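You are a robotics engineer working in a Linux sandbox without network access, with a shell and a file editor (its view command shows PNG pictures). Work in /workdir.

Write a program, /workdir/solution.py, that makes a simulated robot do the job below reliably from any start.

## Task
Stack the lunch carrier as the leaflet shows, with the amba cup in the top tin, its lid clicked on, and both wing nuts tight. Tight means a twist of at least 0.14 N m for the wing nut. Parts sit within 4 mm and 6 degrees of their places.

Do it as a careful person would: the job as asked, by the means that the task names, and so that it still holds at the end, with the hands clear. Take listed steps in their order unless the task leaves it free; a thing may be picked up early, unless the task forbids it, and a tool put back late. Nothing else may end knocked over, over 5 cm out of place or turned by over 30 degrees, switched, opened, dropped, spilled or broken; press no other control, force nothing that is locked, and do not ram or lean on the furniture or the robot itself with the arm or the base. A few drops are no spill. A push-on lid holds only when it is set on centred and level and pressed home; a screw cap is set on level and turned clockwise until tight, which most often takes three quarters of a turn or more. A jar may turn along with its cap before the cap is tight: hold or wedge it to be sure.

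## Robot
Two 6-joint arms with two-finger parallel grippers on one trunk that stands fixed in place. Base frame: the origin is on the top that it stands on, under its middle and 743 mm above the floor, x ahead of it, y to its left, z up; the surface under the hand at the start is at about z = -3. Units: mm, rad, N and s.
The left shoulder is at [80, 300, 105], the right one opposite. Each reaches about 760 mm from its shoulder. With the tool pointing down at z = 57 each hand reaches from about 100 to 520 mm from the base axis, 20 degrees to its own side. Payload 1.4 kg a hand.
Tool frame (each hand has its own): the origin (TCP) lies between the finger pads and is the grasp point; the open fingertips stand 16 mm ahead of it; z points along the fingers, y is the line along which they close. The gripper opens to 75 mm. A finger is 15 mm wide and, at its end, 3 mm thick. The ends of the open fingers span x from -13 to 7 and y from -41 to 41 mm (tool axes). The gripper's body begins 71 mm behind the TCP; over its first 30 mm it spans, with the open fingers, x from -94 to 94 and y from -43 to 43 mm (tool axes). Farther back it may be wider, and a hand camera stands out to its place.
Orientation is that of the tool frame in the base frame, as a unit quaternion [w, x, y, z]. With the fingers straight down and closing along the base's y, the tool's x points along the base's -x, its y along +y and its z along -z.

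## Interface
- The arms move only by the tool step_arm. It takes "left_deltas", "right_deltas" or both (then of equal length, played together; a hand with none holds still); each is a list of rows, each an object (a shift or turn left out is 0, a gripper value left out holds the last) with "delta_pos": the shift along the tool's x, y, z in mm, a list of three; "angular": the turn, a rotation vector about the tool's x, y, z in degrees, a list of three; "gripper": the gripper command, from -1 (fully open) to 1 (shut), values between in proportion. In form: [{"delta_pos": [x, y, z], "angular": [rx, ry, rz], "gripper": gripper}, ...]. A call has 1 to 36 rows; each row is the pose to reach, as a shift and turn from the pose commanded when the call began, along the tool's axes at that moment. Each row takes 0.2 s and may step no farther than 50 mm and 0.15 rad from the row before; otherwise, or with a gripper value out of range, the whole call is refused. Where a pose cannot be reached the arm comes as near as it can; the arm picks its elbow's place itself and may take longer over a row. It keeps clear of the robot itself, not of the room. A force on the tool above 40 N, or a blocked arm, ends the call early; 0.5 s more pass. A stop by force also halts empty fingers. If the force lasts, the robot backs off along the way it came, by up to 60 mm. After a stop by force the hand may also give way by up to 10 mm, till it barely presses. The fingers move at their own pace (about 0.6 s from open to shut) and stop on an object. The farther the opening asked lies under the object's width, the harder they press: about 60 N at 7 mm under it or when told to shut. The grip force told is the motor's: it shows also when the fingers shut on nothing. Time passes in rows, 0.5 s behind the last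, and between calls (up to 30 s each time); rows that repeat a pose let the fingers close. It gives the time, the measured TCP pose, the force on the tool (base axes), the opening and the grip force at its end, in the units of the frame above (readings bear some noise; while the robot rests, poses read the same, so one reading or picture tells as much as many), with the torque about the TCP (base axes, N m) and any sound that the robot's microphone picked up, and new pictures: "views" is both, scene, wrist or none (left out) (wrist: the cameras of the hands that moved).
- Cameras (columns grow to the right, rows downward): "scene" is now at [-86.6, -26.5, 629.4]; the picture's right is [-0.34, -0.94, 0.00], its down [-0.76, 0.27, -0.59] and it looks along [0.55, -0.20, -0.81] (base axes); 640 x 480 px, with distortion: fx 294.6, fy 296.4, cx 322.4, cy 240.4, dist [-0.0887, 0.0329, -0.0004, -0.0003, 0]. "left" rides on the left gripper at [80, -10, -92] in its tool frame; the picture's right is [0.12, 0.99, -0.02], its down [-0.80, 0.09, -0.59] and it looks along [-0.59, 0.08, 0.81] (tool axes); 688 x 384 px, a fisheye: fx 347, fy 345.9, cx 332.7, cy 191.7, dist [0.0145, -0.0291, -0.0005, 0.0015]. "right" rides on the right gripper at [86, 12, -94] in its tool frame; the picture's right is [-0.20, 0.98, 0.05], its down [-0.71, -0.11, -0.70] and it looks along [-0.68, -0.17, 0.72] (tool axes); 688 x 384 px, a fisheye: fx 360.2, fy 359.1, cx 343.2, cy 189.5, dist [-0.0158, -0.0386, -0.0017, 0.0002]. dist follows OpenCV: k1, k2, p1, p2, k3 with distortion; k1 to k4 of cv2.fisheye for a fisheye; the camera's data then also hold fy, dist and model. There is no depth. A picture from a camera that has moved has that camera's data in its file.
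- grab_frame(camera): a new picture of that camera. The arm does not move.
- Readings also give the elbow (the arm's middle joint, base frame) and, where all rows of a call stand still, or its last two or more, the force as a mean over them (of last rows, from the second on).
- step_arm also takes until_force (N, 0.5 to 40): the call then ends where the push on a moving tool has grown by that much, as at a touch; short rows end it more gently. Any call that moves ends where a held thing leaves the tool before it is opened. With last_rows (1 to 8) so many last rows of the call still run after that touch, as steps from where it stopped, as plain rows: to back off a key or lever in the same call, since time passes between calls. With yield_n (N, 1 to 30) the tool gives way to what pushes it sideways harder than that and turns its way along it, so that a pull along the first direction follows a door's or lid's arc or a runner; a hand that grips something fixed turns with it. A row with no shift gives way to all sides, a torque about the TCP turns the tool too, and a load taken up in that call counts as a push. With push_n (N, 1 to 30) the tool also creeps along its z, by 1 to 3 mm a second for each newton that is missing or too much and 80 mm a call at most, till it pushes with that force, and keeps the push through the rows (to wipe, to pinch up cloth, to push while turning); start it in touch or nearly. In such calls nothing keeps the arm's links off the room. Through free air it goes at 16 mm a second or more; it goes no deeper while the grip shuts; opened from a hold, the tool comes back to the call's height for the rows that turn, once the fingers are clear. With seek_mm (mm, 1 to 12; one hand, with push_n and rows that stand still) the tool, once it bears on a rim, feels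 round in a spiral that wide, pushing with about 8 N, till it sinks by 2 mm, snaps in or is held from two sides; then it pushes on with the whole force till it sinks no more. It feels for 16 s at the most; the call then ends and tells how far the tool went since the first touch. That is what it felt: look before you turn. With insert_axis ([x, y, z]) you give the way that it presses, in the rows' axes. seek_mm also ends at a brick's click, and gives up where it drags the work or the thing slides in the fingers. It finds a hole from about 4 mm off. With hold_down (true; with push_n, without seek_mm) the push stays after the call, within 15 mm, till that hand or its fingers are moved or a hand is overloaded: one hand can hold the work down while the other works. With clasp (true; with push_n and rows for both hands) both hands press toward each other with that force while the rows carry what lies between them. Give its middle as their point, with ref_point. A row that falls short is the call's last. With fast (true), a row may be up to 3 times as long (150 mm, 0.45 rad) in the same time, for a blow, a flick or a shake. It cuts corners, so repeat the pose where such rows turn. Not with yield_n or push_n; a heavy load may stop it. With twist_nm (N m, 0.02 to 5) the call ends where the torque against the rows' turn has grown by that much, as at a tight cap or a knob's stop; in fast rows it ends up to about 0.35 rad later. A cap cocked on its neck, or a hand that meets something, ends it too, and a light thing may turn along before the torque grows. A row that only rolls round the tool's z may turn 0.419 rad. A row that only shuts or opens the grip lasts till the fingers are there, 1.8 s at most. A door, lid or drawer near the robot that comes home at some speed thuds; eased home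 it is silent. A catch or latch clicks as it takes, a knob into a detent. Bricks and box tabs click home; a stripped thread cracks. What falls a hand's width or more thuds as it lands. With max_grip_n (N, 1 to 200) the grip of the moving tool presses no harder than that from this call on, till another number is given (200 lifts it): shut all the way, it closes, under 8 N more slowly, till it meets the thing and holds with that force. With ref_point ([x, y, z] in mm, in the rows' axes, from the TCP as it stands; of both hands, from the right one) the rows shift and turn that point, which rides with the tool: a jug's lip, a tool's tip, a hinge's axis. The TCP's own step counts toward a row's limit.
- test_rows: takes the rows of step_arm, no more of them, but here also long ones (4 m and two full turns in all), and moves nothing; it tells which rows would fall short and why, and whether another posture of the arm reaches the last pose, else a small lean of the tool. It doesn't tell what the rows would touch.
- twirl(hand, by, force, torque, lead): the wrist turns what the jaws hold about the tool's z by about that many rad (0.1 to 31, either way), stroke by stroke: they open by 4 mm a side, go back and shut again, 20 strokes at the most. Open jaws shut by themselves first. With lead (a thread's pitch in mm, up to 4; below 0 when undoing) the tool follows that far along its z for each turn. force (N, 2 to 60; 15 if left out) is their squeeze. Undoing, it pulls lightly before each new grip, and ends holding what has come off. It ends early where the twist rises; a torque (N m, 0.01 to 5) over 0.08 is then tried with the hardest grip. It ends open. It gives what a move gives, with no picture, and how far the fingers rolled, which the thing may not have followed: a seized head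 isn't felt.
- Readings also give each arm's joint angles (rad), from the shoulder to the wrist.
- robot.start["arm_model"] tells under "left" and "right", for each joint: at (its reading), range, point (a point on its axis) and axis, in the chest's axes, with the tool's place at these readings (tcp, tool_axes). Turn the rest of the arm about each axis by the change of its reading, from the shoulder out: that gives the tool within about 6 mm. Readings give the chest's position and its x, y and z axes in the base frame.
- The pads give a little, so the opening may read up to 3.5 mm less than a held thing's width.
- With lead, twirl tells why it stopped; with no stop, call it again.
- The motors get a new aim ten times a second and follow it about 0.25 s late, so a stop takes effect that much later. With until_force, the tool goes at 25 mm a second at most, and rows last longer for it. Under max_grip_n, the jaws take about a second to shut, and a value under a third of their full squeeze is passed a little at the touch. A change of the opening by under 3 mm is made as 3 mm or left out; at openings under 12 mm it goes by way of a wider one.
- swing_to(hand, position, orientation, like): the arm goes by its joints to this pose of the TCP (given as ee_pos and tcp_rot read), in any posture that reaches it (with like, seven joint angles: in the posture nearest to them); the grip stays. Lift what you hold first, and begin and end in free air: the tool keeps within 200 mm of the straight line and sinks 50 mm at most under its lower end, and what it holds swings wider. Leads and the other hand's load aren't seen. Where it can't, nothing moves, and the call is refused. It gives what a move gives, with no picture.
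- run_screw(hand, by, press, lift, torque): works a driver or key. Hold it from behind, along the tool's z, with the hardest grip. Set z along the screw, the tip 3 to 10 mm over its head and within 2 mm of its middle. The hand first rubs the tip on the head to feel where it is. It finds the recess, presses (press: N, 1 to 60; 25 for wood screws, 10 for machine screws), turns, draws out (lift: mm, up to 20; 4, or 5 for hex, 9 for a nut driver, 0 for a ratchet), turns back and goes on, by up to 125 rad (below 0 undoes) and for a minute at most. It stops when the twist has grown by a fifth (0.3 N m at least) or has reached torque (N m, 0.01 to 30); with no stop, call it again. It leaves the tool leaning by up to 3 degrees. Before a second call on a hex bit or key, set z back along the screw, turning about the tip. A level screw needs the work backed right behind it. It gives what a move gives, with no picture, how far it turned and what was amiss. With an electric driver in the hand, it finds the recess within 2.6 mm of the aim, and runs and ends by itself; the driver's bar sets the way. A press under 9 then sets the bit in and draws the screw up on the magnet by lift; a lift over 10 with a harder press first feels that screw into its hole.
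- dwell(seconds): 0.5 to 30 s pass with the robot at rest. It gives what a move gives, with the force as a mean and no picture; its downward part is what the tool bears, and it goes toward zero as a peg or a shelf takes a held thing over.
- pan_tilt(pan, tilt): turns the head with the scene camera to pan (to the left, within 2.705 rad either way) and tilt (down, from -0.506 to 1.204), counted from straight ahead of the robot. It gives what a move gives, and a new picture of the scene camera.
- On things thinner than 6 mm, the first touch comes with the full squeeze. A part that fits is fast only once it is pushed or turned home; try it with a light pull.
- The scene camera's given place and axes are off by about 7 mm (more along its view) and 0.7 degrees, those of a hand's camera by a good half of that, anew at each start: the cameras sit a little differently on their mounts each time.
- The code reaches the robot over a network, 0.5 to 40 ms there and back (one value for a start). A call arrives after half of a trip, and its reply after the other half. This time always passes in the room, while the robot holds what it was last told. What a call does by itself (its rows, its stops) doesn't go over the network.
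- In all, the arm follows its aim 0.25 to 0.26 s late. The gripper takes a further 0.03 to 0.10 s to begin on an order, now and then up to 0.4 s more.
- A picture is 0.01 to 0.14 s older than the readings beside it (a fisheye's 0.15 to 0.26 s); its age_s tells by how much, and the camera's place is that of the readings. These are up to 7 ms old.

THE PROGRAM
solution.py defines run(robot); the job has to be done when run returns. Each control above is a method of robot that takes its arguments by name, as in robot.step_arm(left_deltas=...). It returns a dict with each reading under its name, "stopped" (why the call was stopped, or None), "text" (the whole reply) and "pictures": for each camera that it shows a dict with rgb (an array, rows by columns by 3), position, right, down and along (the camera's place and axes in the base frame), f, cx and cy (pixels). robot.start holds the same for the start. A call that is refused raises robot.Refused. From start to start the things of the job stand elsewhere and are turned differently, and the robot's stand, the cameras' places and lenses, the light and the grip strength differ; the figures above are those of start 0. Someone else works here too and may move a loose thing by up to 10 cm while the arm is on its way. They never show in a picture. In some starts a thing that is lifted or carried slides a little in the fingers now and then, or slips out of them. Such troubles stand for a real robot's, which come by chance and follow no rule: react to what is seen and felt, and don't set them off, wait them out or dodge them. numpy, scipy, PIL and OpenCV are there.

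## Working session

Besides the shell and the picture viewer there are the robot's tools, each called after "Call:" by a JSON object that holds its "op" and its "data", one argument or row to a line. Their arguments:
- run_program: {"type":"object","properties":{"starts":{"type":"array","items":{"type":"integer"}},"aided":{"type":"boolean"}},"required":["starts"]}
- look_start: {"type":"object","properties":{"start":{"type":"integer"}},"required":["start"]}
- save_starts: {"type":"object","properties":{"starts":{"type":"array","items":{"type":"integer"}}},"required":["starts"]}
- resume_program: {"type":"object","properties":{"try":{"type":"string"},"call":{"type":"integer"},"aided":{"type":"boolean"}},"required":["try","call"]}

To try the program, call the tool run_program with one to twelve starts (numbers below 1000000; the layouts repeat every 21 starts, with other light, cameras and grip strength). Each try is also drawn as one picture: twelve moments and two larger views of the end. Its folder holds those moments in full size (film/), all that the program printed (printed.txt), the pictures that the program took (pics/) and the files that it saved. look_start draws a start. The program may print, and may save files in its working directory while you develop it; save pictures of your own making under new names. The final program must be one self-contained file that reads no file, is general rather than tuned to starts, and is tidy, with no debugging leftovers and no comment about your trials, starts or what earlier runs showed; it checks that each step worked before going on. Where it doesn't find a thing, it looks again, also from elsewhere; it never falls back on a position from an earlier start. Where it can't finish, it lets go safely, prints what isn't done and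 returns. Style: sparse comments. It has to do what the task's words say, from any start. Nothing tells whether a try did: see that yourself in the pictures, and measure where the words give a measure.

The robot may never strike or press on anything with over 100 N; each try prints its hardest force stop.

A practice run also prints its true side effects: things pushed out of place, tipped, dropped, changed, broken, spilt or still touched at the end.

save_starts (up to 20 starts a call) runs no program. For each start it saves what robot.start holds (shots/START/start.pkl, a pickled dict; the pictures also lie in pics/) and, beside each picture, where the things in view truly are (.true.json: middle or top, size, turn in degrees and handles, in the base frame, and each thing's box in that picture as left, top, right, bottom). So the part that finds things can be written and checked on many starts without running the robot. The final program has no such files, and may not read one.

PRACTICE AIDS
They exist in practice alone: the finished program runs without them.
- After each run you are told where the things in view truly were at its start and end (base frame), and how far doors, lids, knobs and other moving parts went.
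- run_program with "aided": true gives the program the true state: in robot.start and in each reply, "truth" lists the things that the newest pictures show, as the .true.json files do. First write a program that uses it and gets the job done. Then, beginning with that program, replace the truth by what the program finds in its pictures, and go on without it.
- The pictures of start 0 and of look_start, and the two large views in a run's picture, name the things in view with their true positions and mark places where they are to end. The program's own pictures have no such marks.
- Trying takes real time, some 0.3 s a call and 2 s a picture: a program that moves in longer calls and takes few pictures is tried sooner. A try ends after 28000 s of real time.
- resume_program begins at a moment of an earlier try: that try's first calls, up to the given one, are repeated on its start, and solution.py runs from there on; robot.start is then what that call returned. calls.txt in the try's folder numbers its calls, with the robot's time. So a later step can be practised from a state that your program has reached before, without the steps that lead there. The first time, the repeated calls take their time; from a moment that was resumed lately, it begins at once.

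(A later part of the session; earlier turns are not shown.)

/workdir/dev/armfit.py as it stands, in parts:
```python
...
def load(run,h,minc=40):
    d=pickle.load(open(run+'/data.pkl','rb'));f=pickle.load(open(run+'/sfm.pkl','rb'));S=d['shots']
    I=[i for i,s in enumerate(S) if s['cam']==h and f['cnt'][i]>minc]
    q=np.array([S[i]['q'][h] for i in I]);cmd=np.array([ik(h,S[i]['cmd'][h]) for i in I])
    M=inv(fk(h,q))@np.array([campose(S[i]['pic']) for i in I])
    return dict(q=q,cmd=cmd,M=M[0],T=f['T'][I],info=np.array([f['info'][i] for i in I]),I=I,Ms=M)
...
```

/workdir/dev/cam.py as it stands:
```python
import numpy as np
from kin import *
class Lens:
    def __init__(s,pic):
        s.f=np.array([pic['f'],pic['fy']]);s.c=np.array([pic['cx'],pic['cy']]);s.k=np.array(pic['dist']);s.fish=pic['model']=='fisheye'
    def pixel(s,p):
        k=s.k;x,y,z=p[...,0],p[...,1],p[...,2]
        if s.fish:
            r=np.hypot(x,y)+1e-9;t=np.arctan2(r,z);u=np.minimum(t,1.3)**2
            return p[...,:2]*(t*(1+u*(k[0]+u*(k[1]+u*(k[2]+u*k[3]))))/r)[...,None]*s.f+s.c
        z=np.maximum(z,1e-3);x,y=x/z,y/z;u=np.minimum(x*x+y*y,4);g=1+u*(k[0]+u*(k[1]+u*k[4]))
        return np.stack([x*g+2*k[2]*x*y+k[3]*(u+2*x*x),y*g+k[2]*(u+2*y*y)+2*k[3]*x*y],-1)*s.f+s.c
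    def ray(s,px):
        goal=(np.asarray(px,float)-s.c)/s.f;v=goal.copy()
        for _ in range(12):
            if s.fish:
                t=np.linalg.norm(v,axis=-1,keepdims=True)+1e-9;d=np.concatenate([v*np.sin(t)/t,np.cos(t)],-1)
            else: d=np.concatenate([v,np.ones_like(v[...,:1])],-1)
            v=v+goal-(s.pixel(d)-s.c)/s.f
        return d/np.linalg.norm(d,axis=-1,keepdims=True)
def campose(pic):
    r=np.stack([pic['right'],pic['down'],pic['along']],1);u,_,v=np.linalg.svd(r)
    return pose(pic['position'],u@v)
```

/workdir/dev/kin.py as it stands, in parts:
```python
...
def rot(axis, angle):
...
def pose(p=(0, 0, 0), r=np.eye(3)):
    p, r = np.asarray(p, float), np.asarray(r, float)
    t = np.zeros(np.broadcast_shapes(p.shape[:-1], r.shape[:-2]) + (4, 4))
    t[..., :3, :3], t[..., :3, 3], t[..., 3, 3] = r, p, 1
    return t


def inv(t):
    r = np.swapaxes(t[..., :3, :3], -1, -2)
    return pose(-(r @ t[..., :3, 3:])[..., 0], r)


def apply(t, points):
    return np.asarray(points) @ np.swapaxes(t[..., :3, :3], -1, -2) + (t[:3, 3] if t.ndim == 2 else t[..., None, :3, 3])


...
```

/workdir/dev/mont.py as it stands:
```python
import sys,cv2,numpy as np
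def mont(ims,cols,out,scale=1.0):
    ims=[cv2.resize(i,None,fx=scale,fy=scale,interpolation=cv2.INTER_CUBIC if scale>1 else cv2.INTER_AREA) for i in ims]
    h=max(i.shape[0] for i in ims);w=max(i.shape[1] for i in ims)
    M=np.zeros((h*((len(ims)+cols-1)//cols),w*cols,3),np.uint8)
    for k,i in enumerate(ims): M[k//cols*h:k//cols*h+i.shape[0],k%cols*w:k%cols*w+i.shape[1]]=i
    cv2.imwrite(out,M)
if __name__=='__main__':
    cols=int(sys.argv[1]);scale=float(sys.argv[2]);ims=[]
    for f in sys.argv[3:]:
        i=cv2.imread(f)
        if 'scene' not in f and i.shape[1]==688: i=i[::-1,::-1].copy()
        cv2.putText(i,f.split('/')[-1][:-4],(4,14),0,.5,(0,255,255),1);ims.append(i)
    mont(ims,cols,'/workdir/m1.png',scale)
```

View /workdir/m2.png

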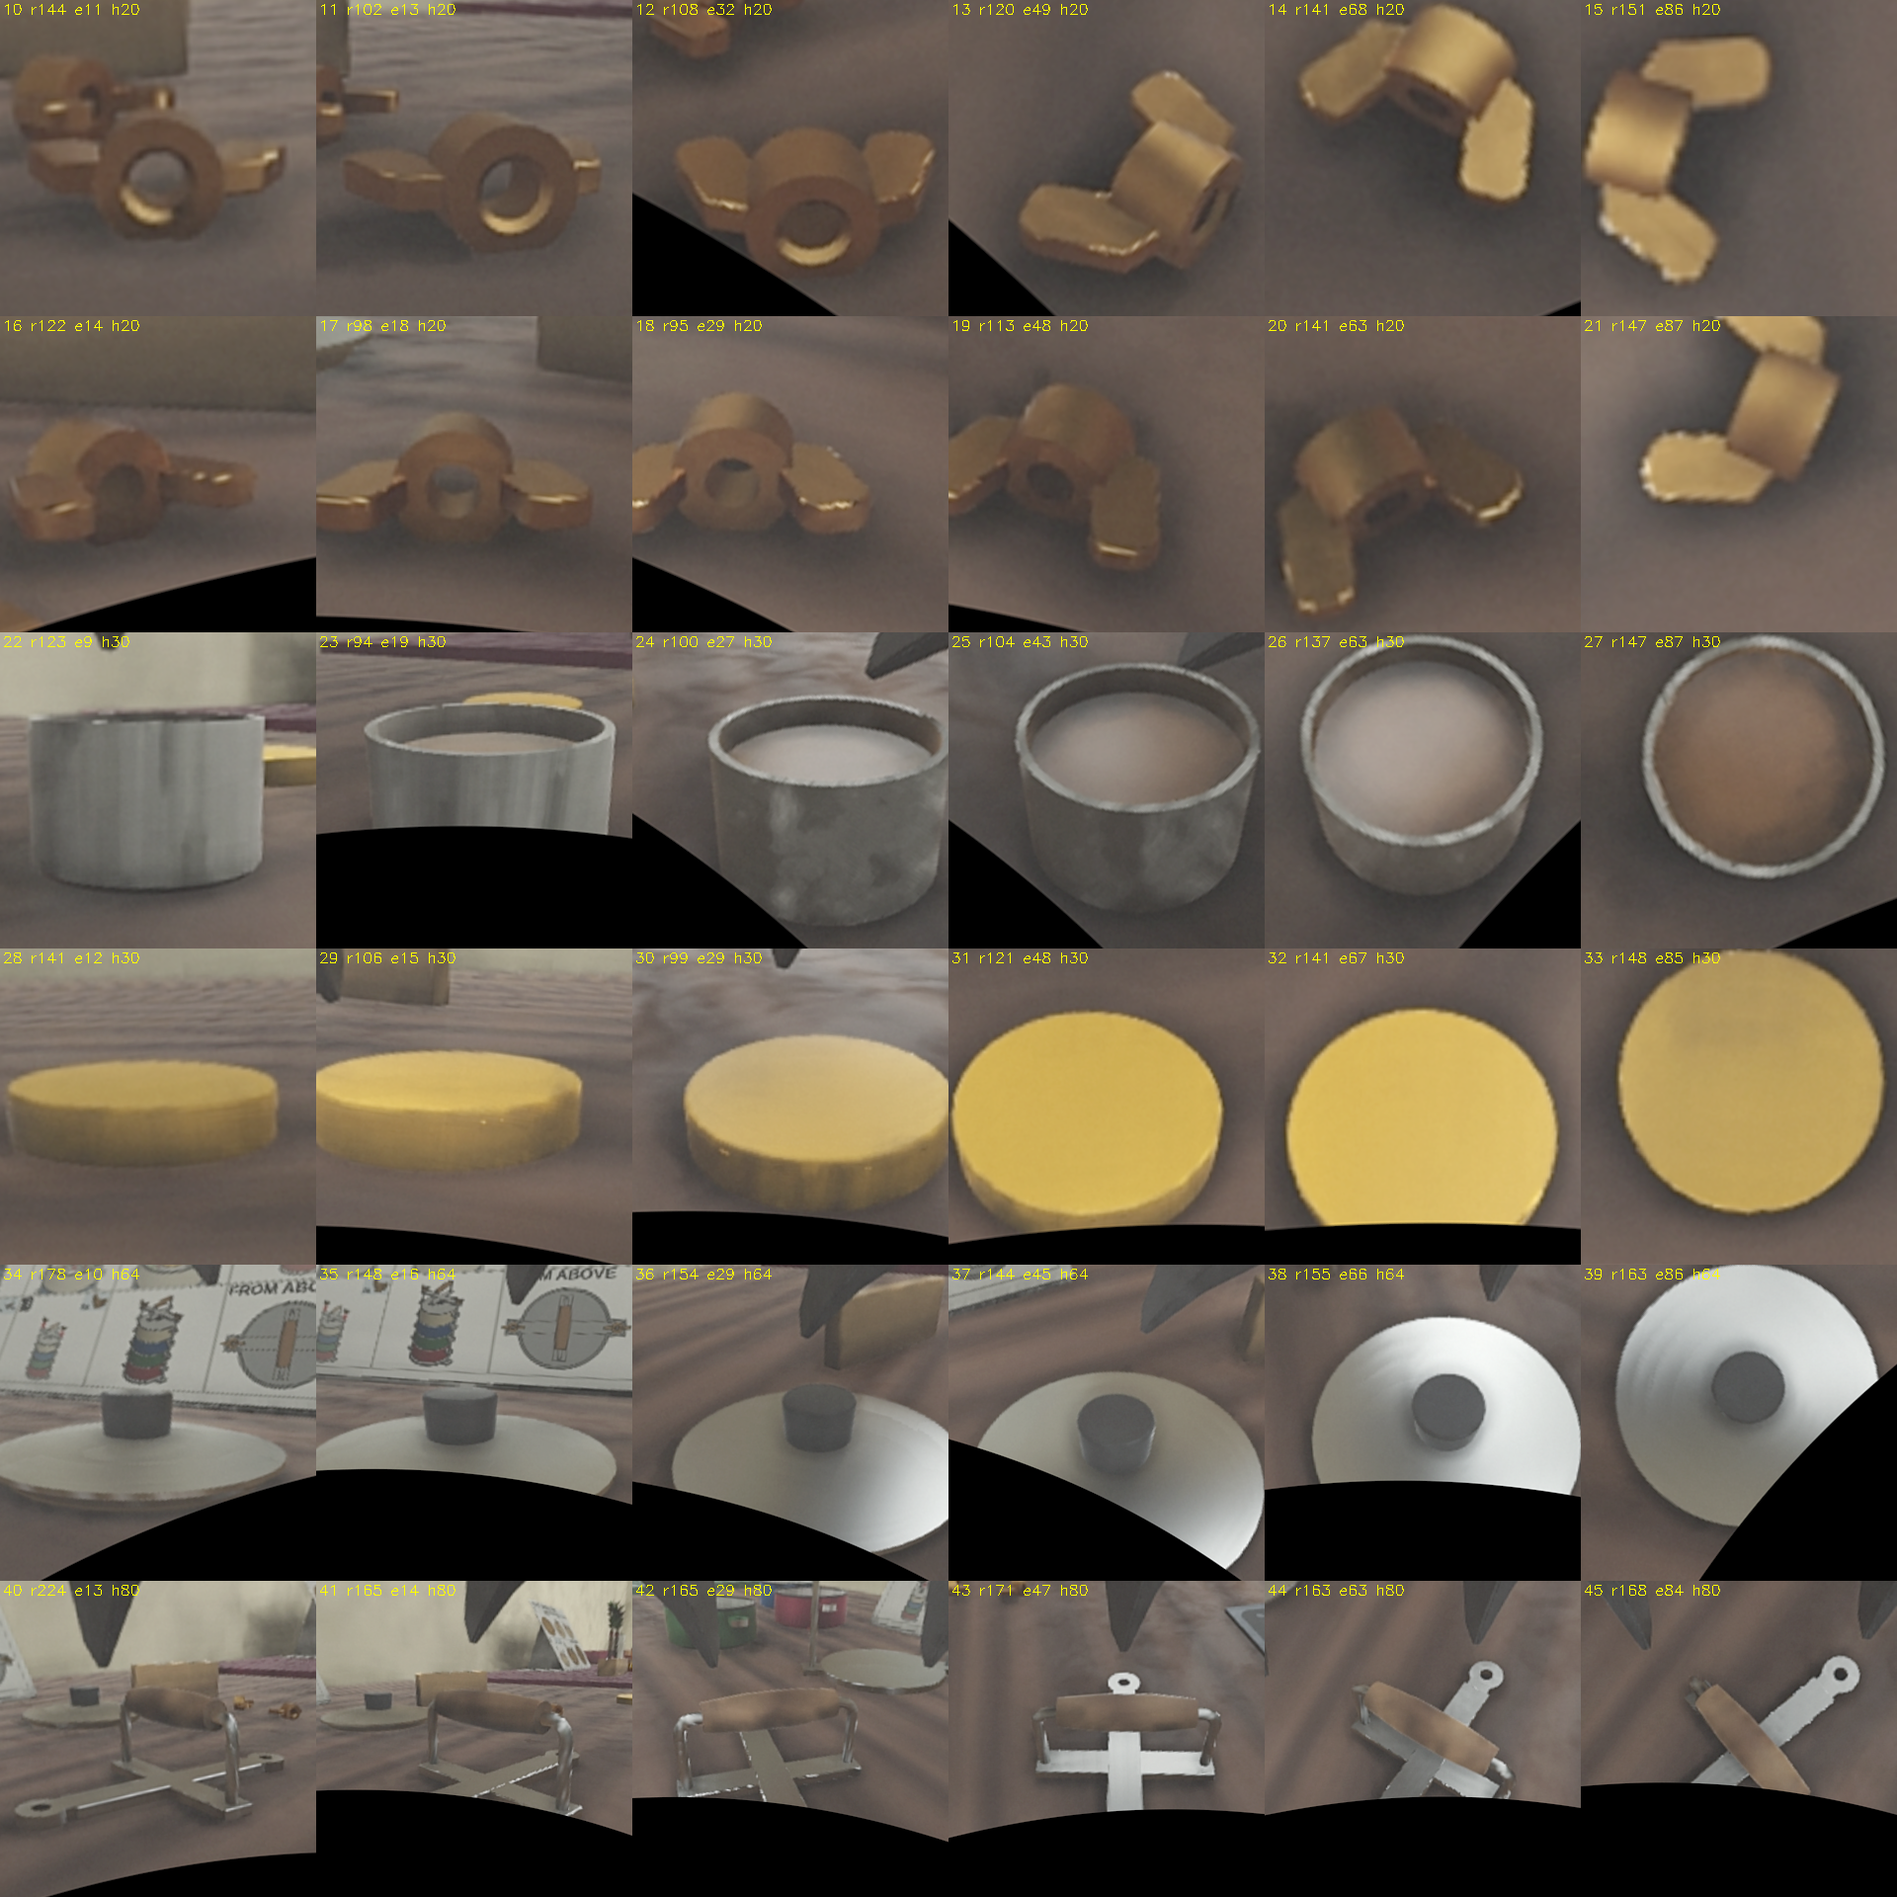

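View /workdir/m1.png

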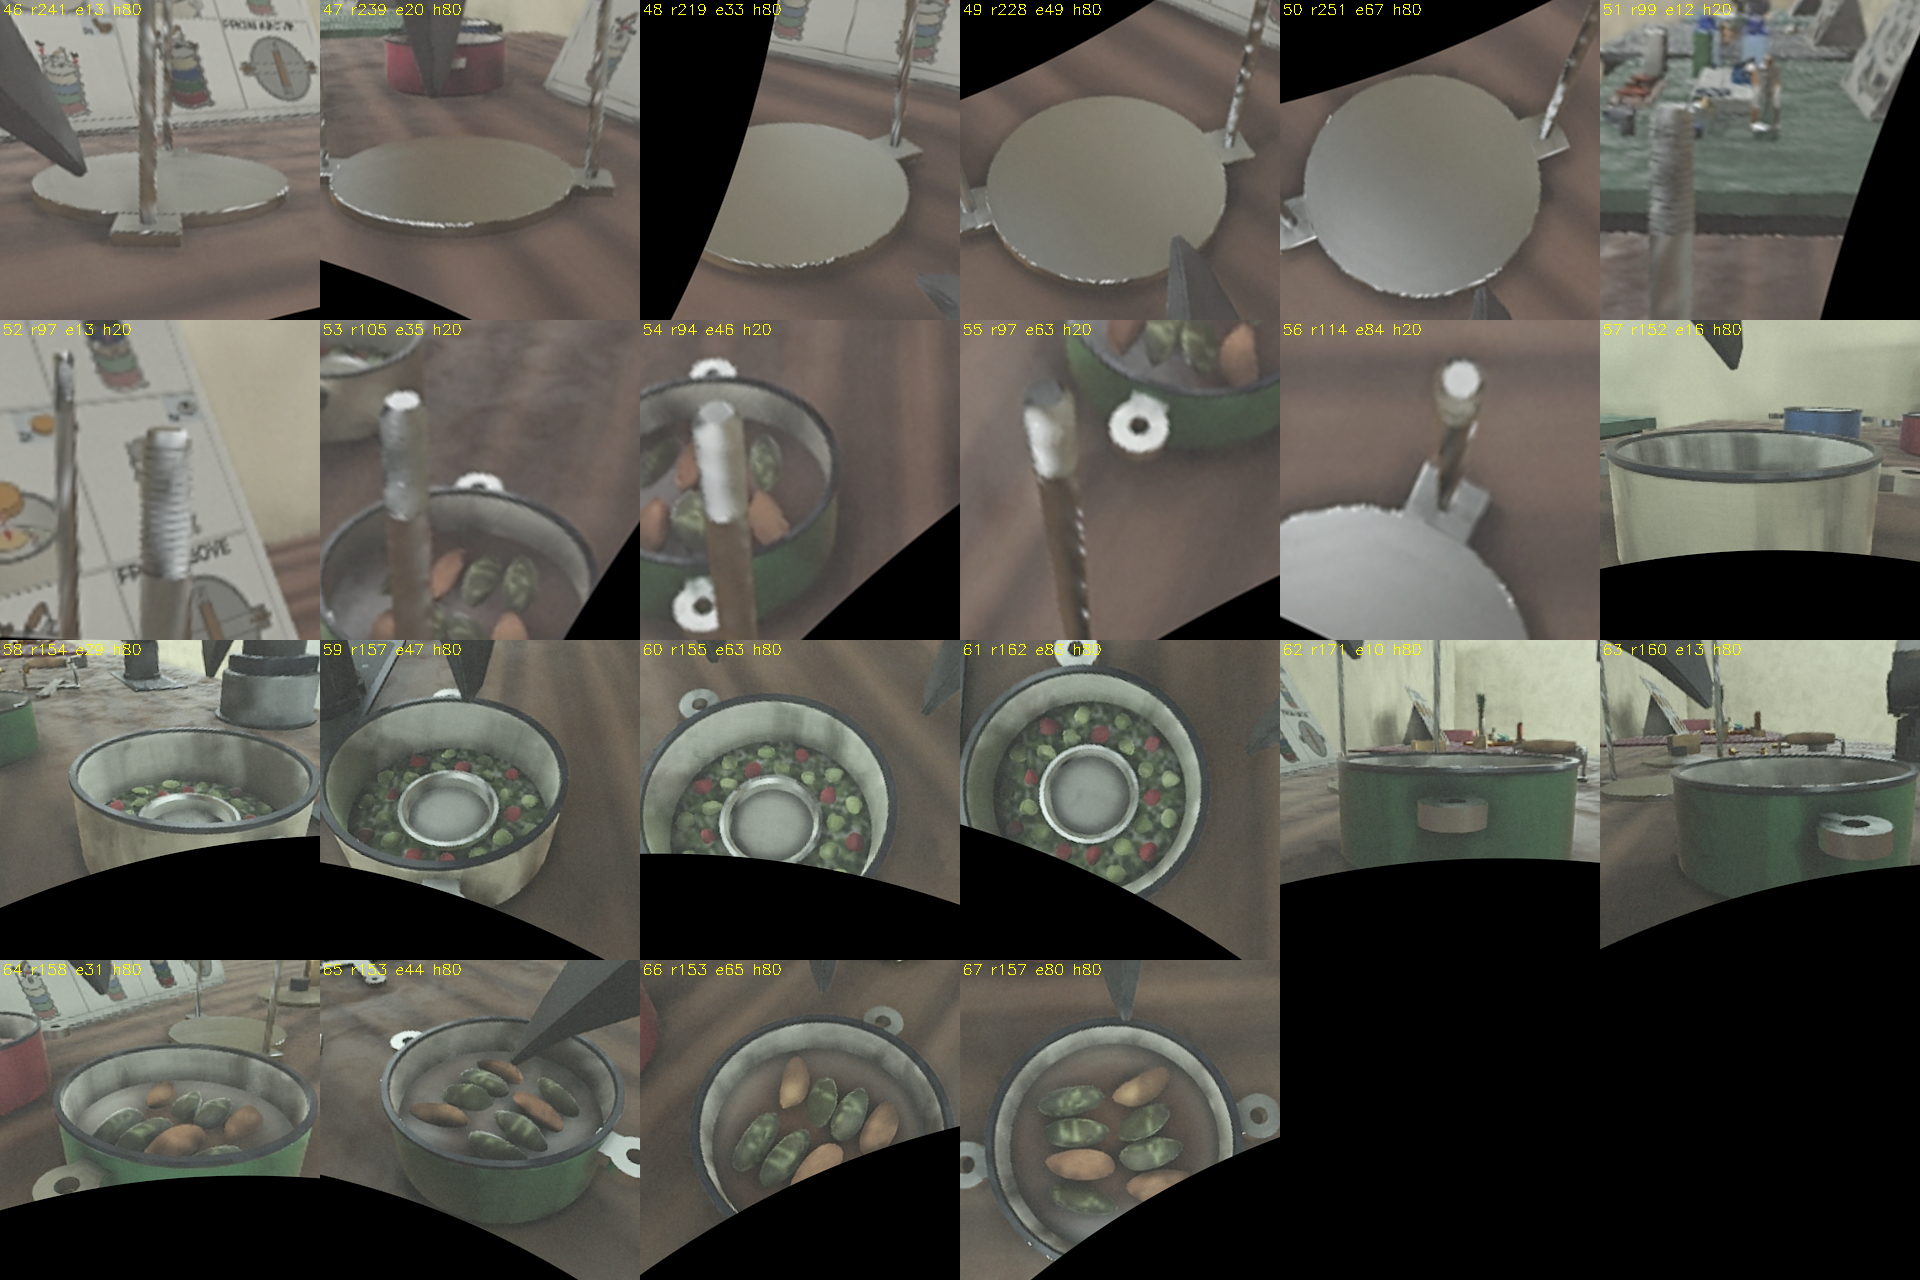

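```bash
cd /workdir/dev; awk '/--- 7/,/--- 8/' ../layouts.txt | tail -15 | cut -c1-70 | grep -v -E "tin|carrier|nut|cup"; cat > leaf.py <<'E'
import sys,pickle,cv2
from cam import *
from mont import mont
out=[]
for run in('../runs/004_start0','../runs/004_start5'):
    d=pickle.load(open(run+'/data.pkl','rb'));f=pickle.load(open(run+'/sfm.pkl','rb'));t=d['things']['lunch carrier leaflet']
    a=f['T'][:,:3,3];b=f['Tg'][:,:3,3];A=np.linalg.lstsq(np.c_[a,np.ones(len(a))],b,rcond=None)[0];X=np.c_[f['X'],np.ones(len(f['X']))]@A
    X=X[np.bincount(f['pi'],minlength=len(X))>4];O=pose([*t['centre'][:2],t['foot_top_z'][0]],rot(2,np.radians(t['yaw'])));P=apply(inv(O),X)
    P=P[(np.abs(P[:,0])<200)&(np.abs(P[:,1])<110)&(P[:,2]>15)&(P[:,2]<260)];w=np.ones(len(P))
    for _ in range(30):
        M=np.c_[P[:,0],P[:,2],np.ones(len(P))];c=np.linalg.lstsq(M*w[:,None],P[:,1]*w,rcond=None)[0];w=1/np.sqrt(1+(M@c-P[:,1])**2)
    print(t,len(P),c)
    x,z=np.meshgrid(np.arange(-230,230,.5),np.arange(285,-15,-.5));Q=apply(O,np.stack([x,c[0]*x+c[1]*z+c[2],z],-1));S=[];Wt=[]
    for i,s in enumerate(d['shots']):
        T=f['Tg'][i]
        if s['cam']=='scene' or f['cnt'][i]<90: continue
        uv=Lens(s['pic']).pixel(apply(inv(T),Q)).astype('f4');im=cv2.remap(s['pic']['rgb'],uv[...,0],uv[...,1],cv2.INTER_CUBIC).astype('f4')
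        J=np.linalg.svd(np.stack([np.gradient(uv[::10,::10],axis=0),np.gradient(uv[::10,::10],axis=1)],-1),compute_uv=False)[...,1]/10
        g=cv2.medianBlur(im.mean(2).astype(np.uint8)[::2,::2].copy(),31);ref=np.percentile(g[g>0],90) if (g>0).any() else 1
        ok=cv2.erode((g>.6*ref).astype(np.uint8),np.ones((13,13)));w=cv2.resize(J.astype('f4'),x.shape[::-1])**4*cv2.resize(ok,x.shape[::-1])
        m=(w>0)&(im.mean(2)>.8*ref)&(np.abs(x)<190)&(z<250)&(z>10)
        if m.sum()<15000: continue
        S.append((im/np.median(im[m],0)*200).clip(0,255).astype(np.uint8));Wt.append(w.astype('f2'))
    S=np.array(S);Wt=np.array(Wt,'f4');o=np.argsort(S.astype('i2').sum(-1,dtype='i2'),0);cw=np.cumsum(np.take_along_axis(Wt,o,0),0);k=np.take_along_axis(o,(cw>=cw[-1]/2).argmax(0)[None],0)
    im=np.take_along_axis(S,k[...,None],0)[0][...,::-1];out.append(im);cv2.imwrite('leaf%d.png'%len(out),im)
mont(out,2,'../m1.png',.8)
E
python3 leaf.py
cat > /tmp/b.py <<'E'
import os;os.environ['OPENBLAS_NUM_THREADS']='1'
import numpy as np,time
from scipy.linalg.blas import sgemm
for n,C in((6700,24),(1760,48),(3500,48),(480,64),(144,64)):
    X=np.random.rand(n+200,C).astype('f4');W=np.random.rand(9,C,C).astype('f4');O=np.zeros((n,C),'f4');t=time.time()
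    for _ in range(100):
        for k in range(9): sgemm(1.,W[k].T,X[k*3:k*3+n].T,1.,O.T,overwrite_c=1)
    a=time.time()-t;t=time.time()
    for _ in range(100):
        for k in range(9): X[k*3:k*3+n].T@O
    print(n,C,900*2*n*C*C/a/1e9,900*2*n*C*C/(time.time()-t)/1e9)
E
python3 /tmp/b.py
```

```text
   myrtle sprig           [445, -702, 92] [37, 35, 179] -79 0 2.0
   peg block              [398, -93, 19] [108, 43, 22] -55 90 -3.0
--- 8 [-0.012, 1.021] [397.6, 293.2, 126.5] [396.7, -293.7, 125.0] [-8
{'name': 'lunch carrier leaflet', 'centre': [637.0, -207.0, 132.0], 'size': [426.0, 195.0, 269.0], 'yaw': -85.0, 'tilt': 0, 'foot_top_z': [-3.0, 266.0]} 518 [ 1.00803158e-02  5.88492551e-01 -1.10364540e+02]
{'name': 'lunch carrier leaflet', 'centre': [626.0, 66.0, 126.0], 'size': [418.0, 192.0, 264.0], 'yaw': -87.0, 'tilt': 0, 'foot_top_z': [-6.0, 258.0]} 517 [-1.56768779e-03  5.93441678e-01 -8.88899934e+01]
6700 24 114.74022129815303 61.50737999075363
1760 48 179.24720797381656 103.69650608974636
3500 48 181.65618290829343 109.40384563138724
480 64 177.5994517094929 118.61061636975005
144 64 176.28749376456057 169.4581814633077
```

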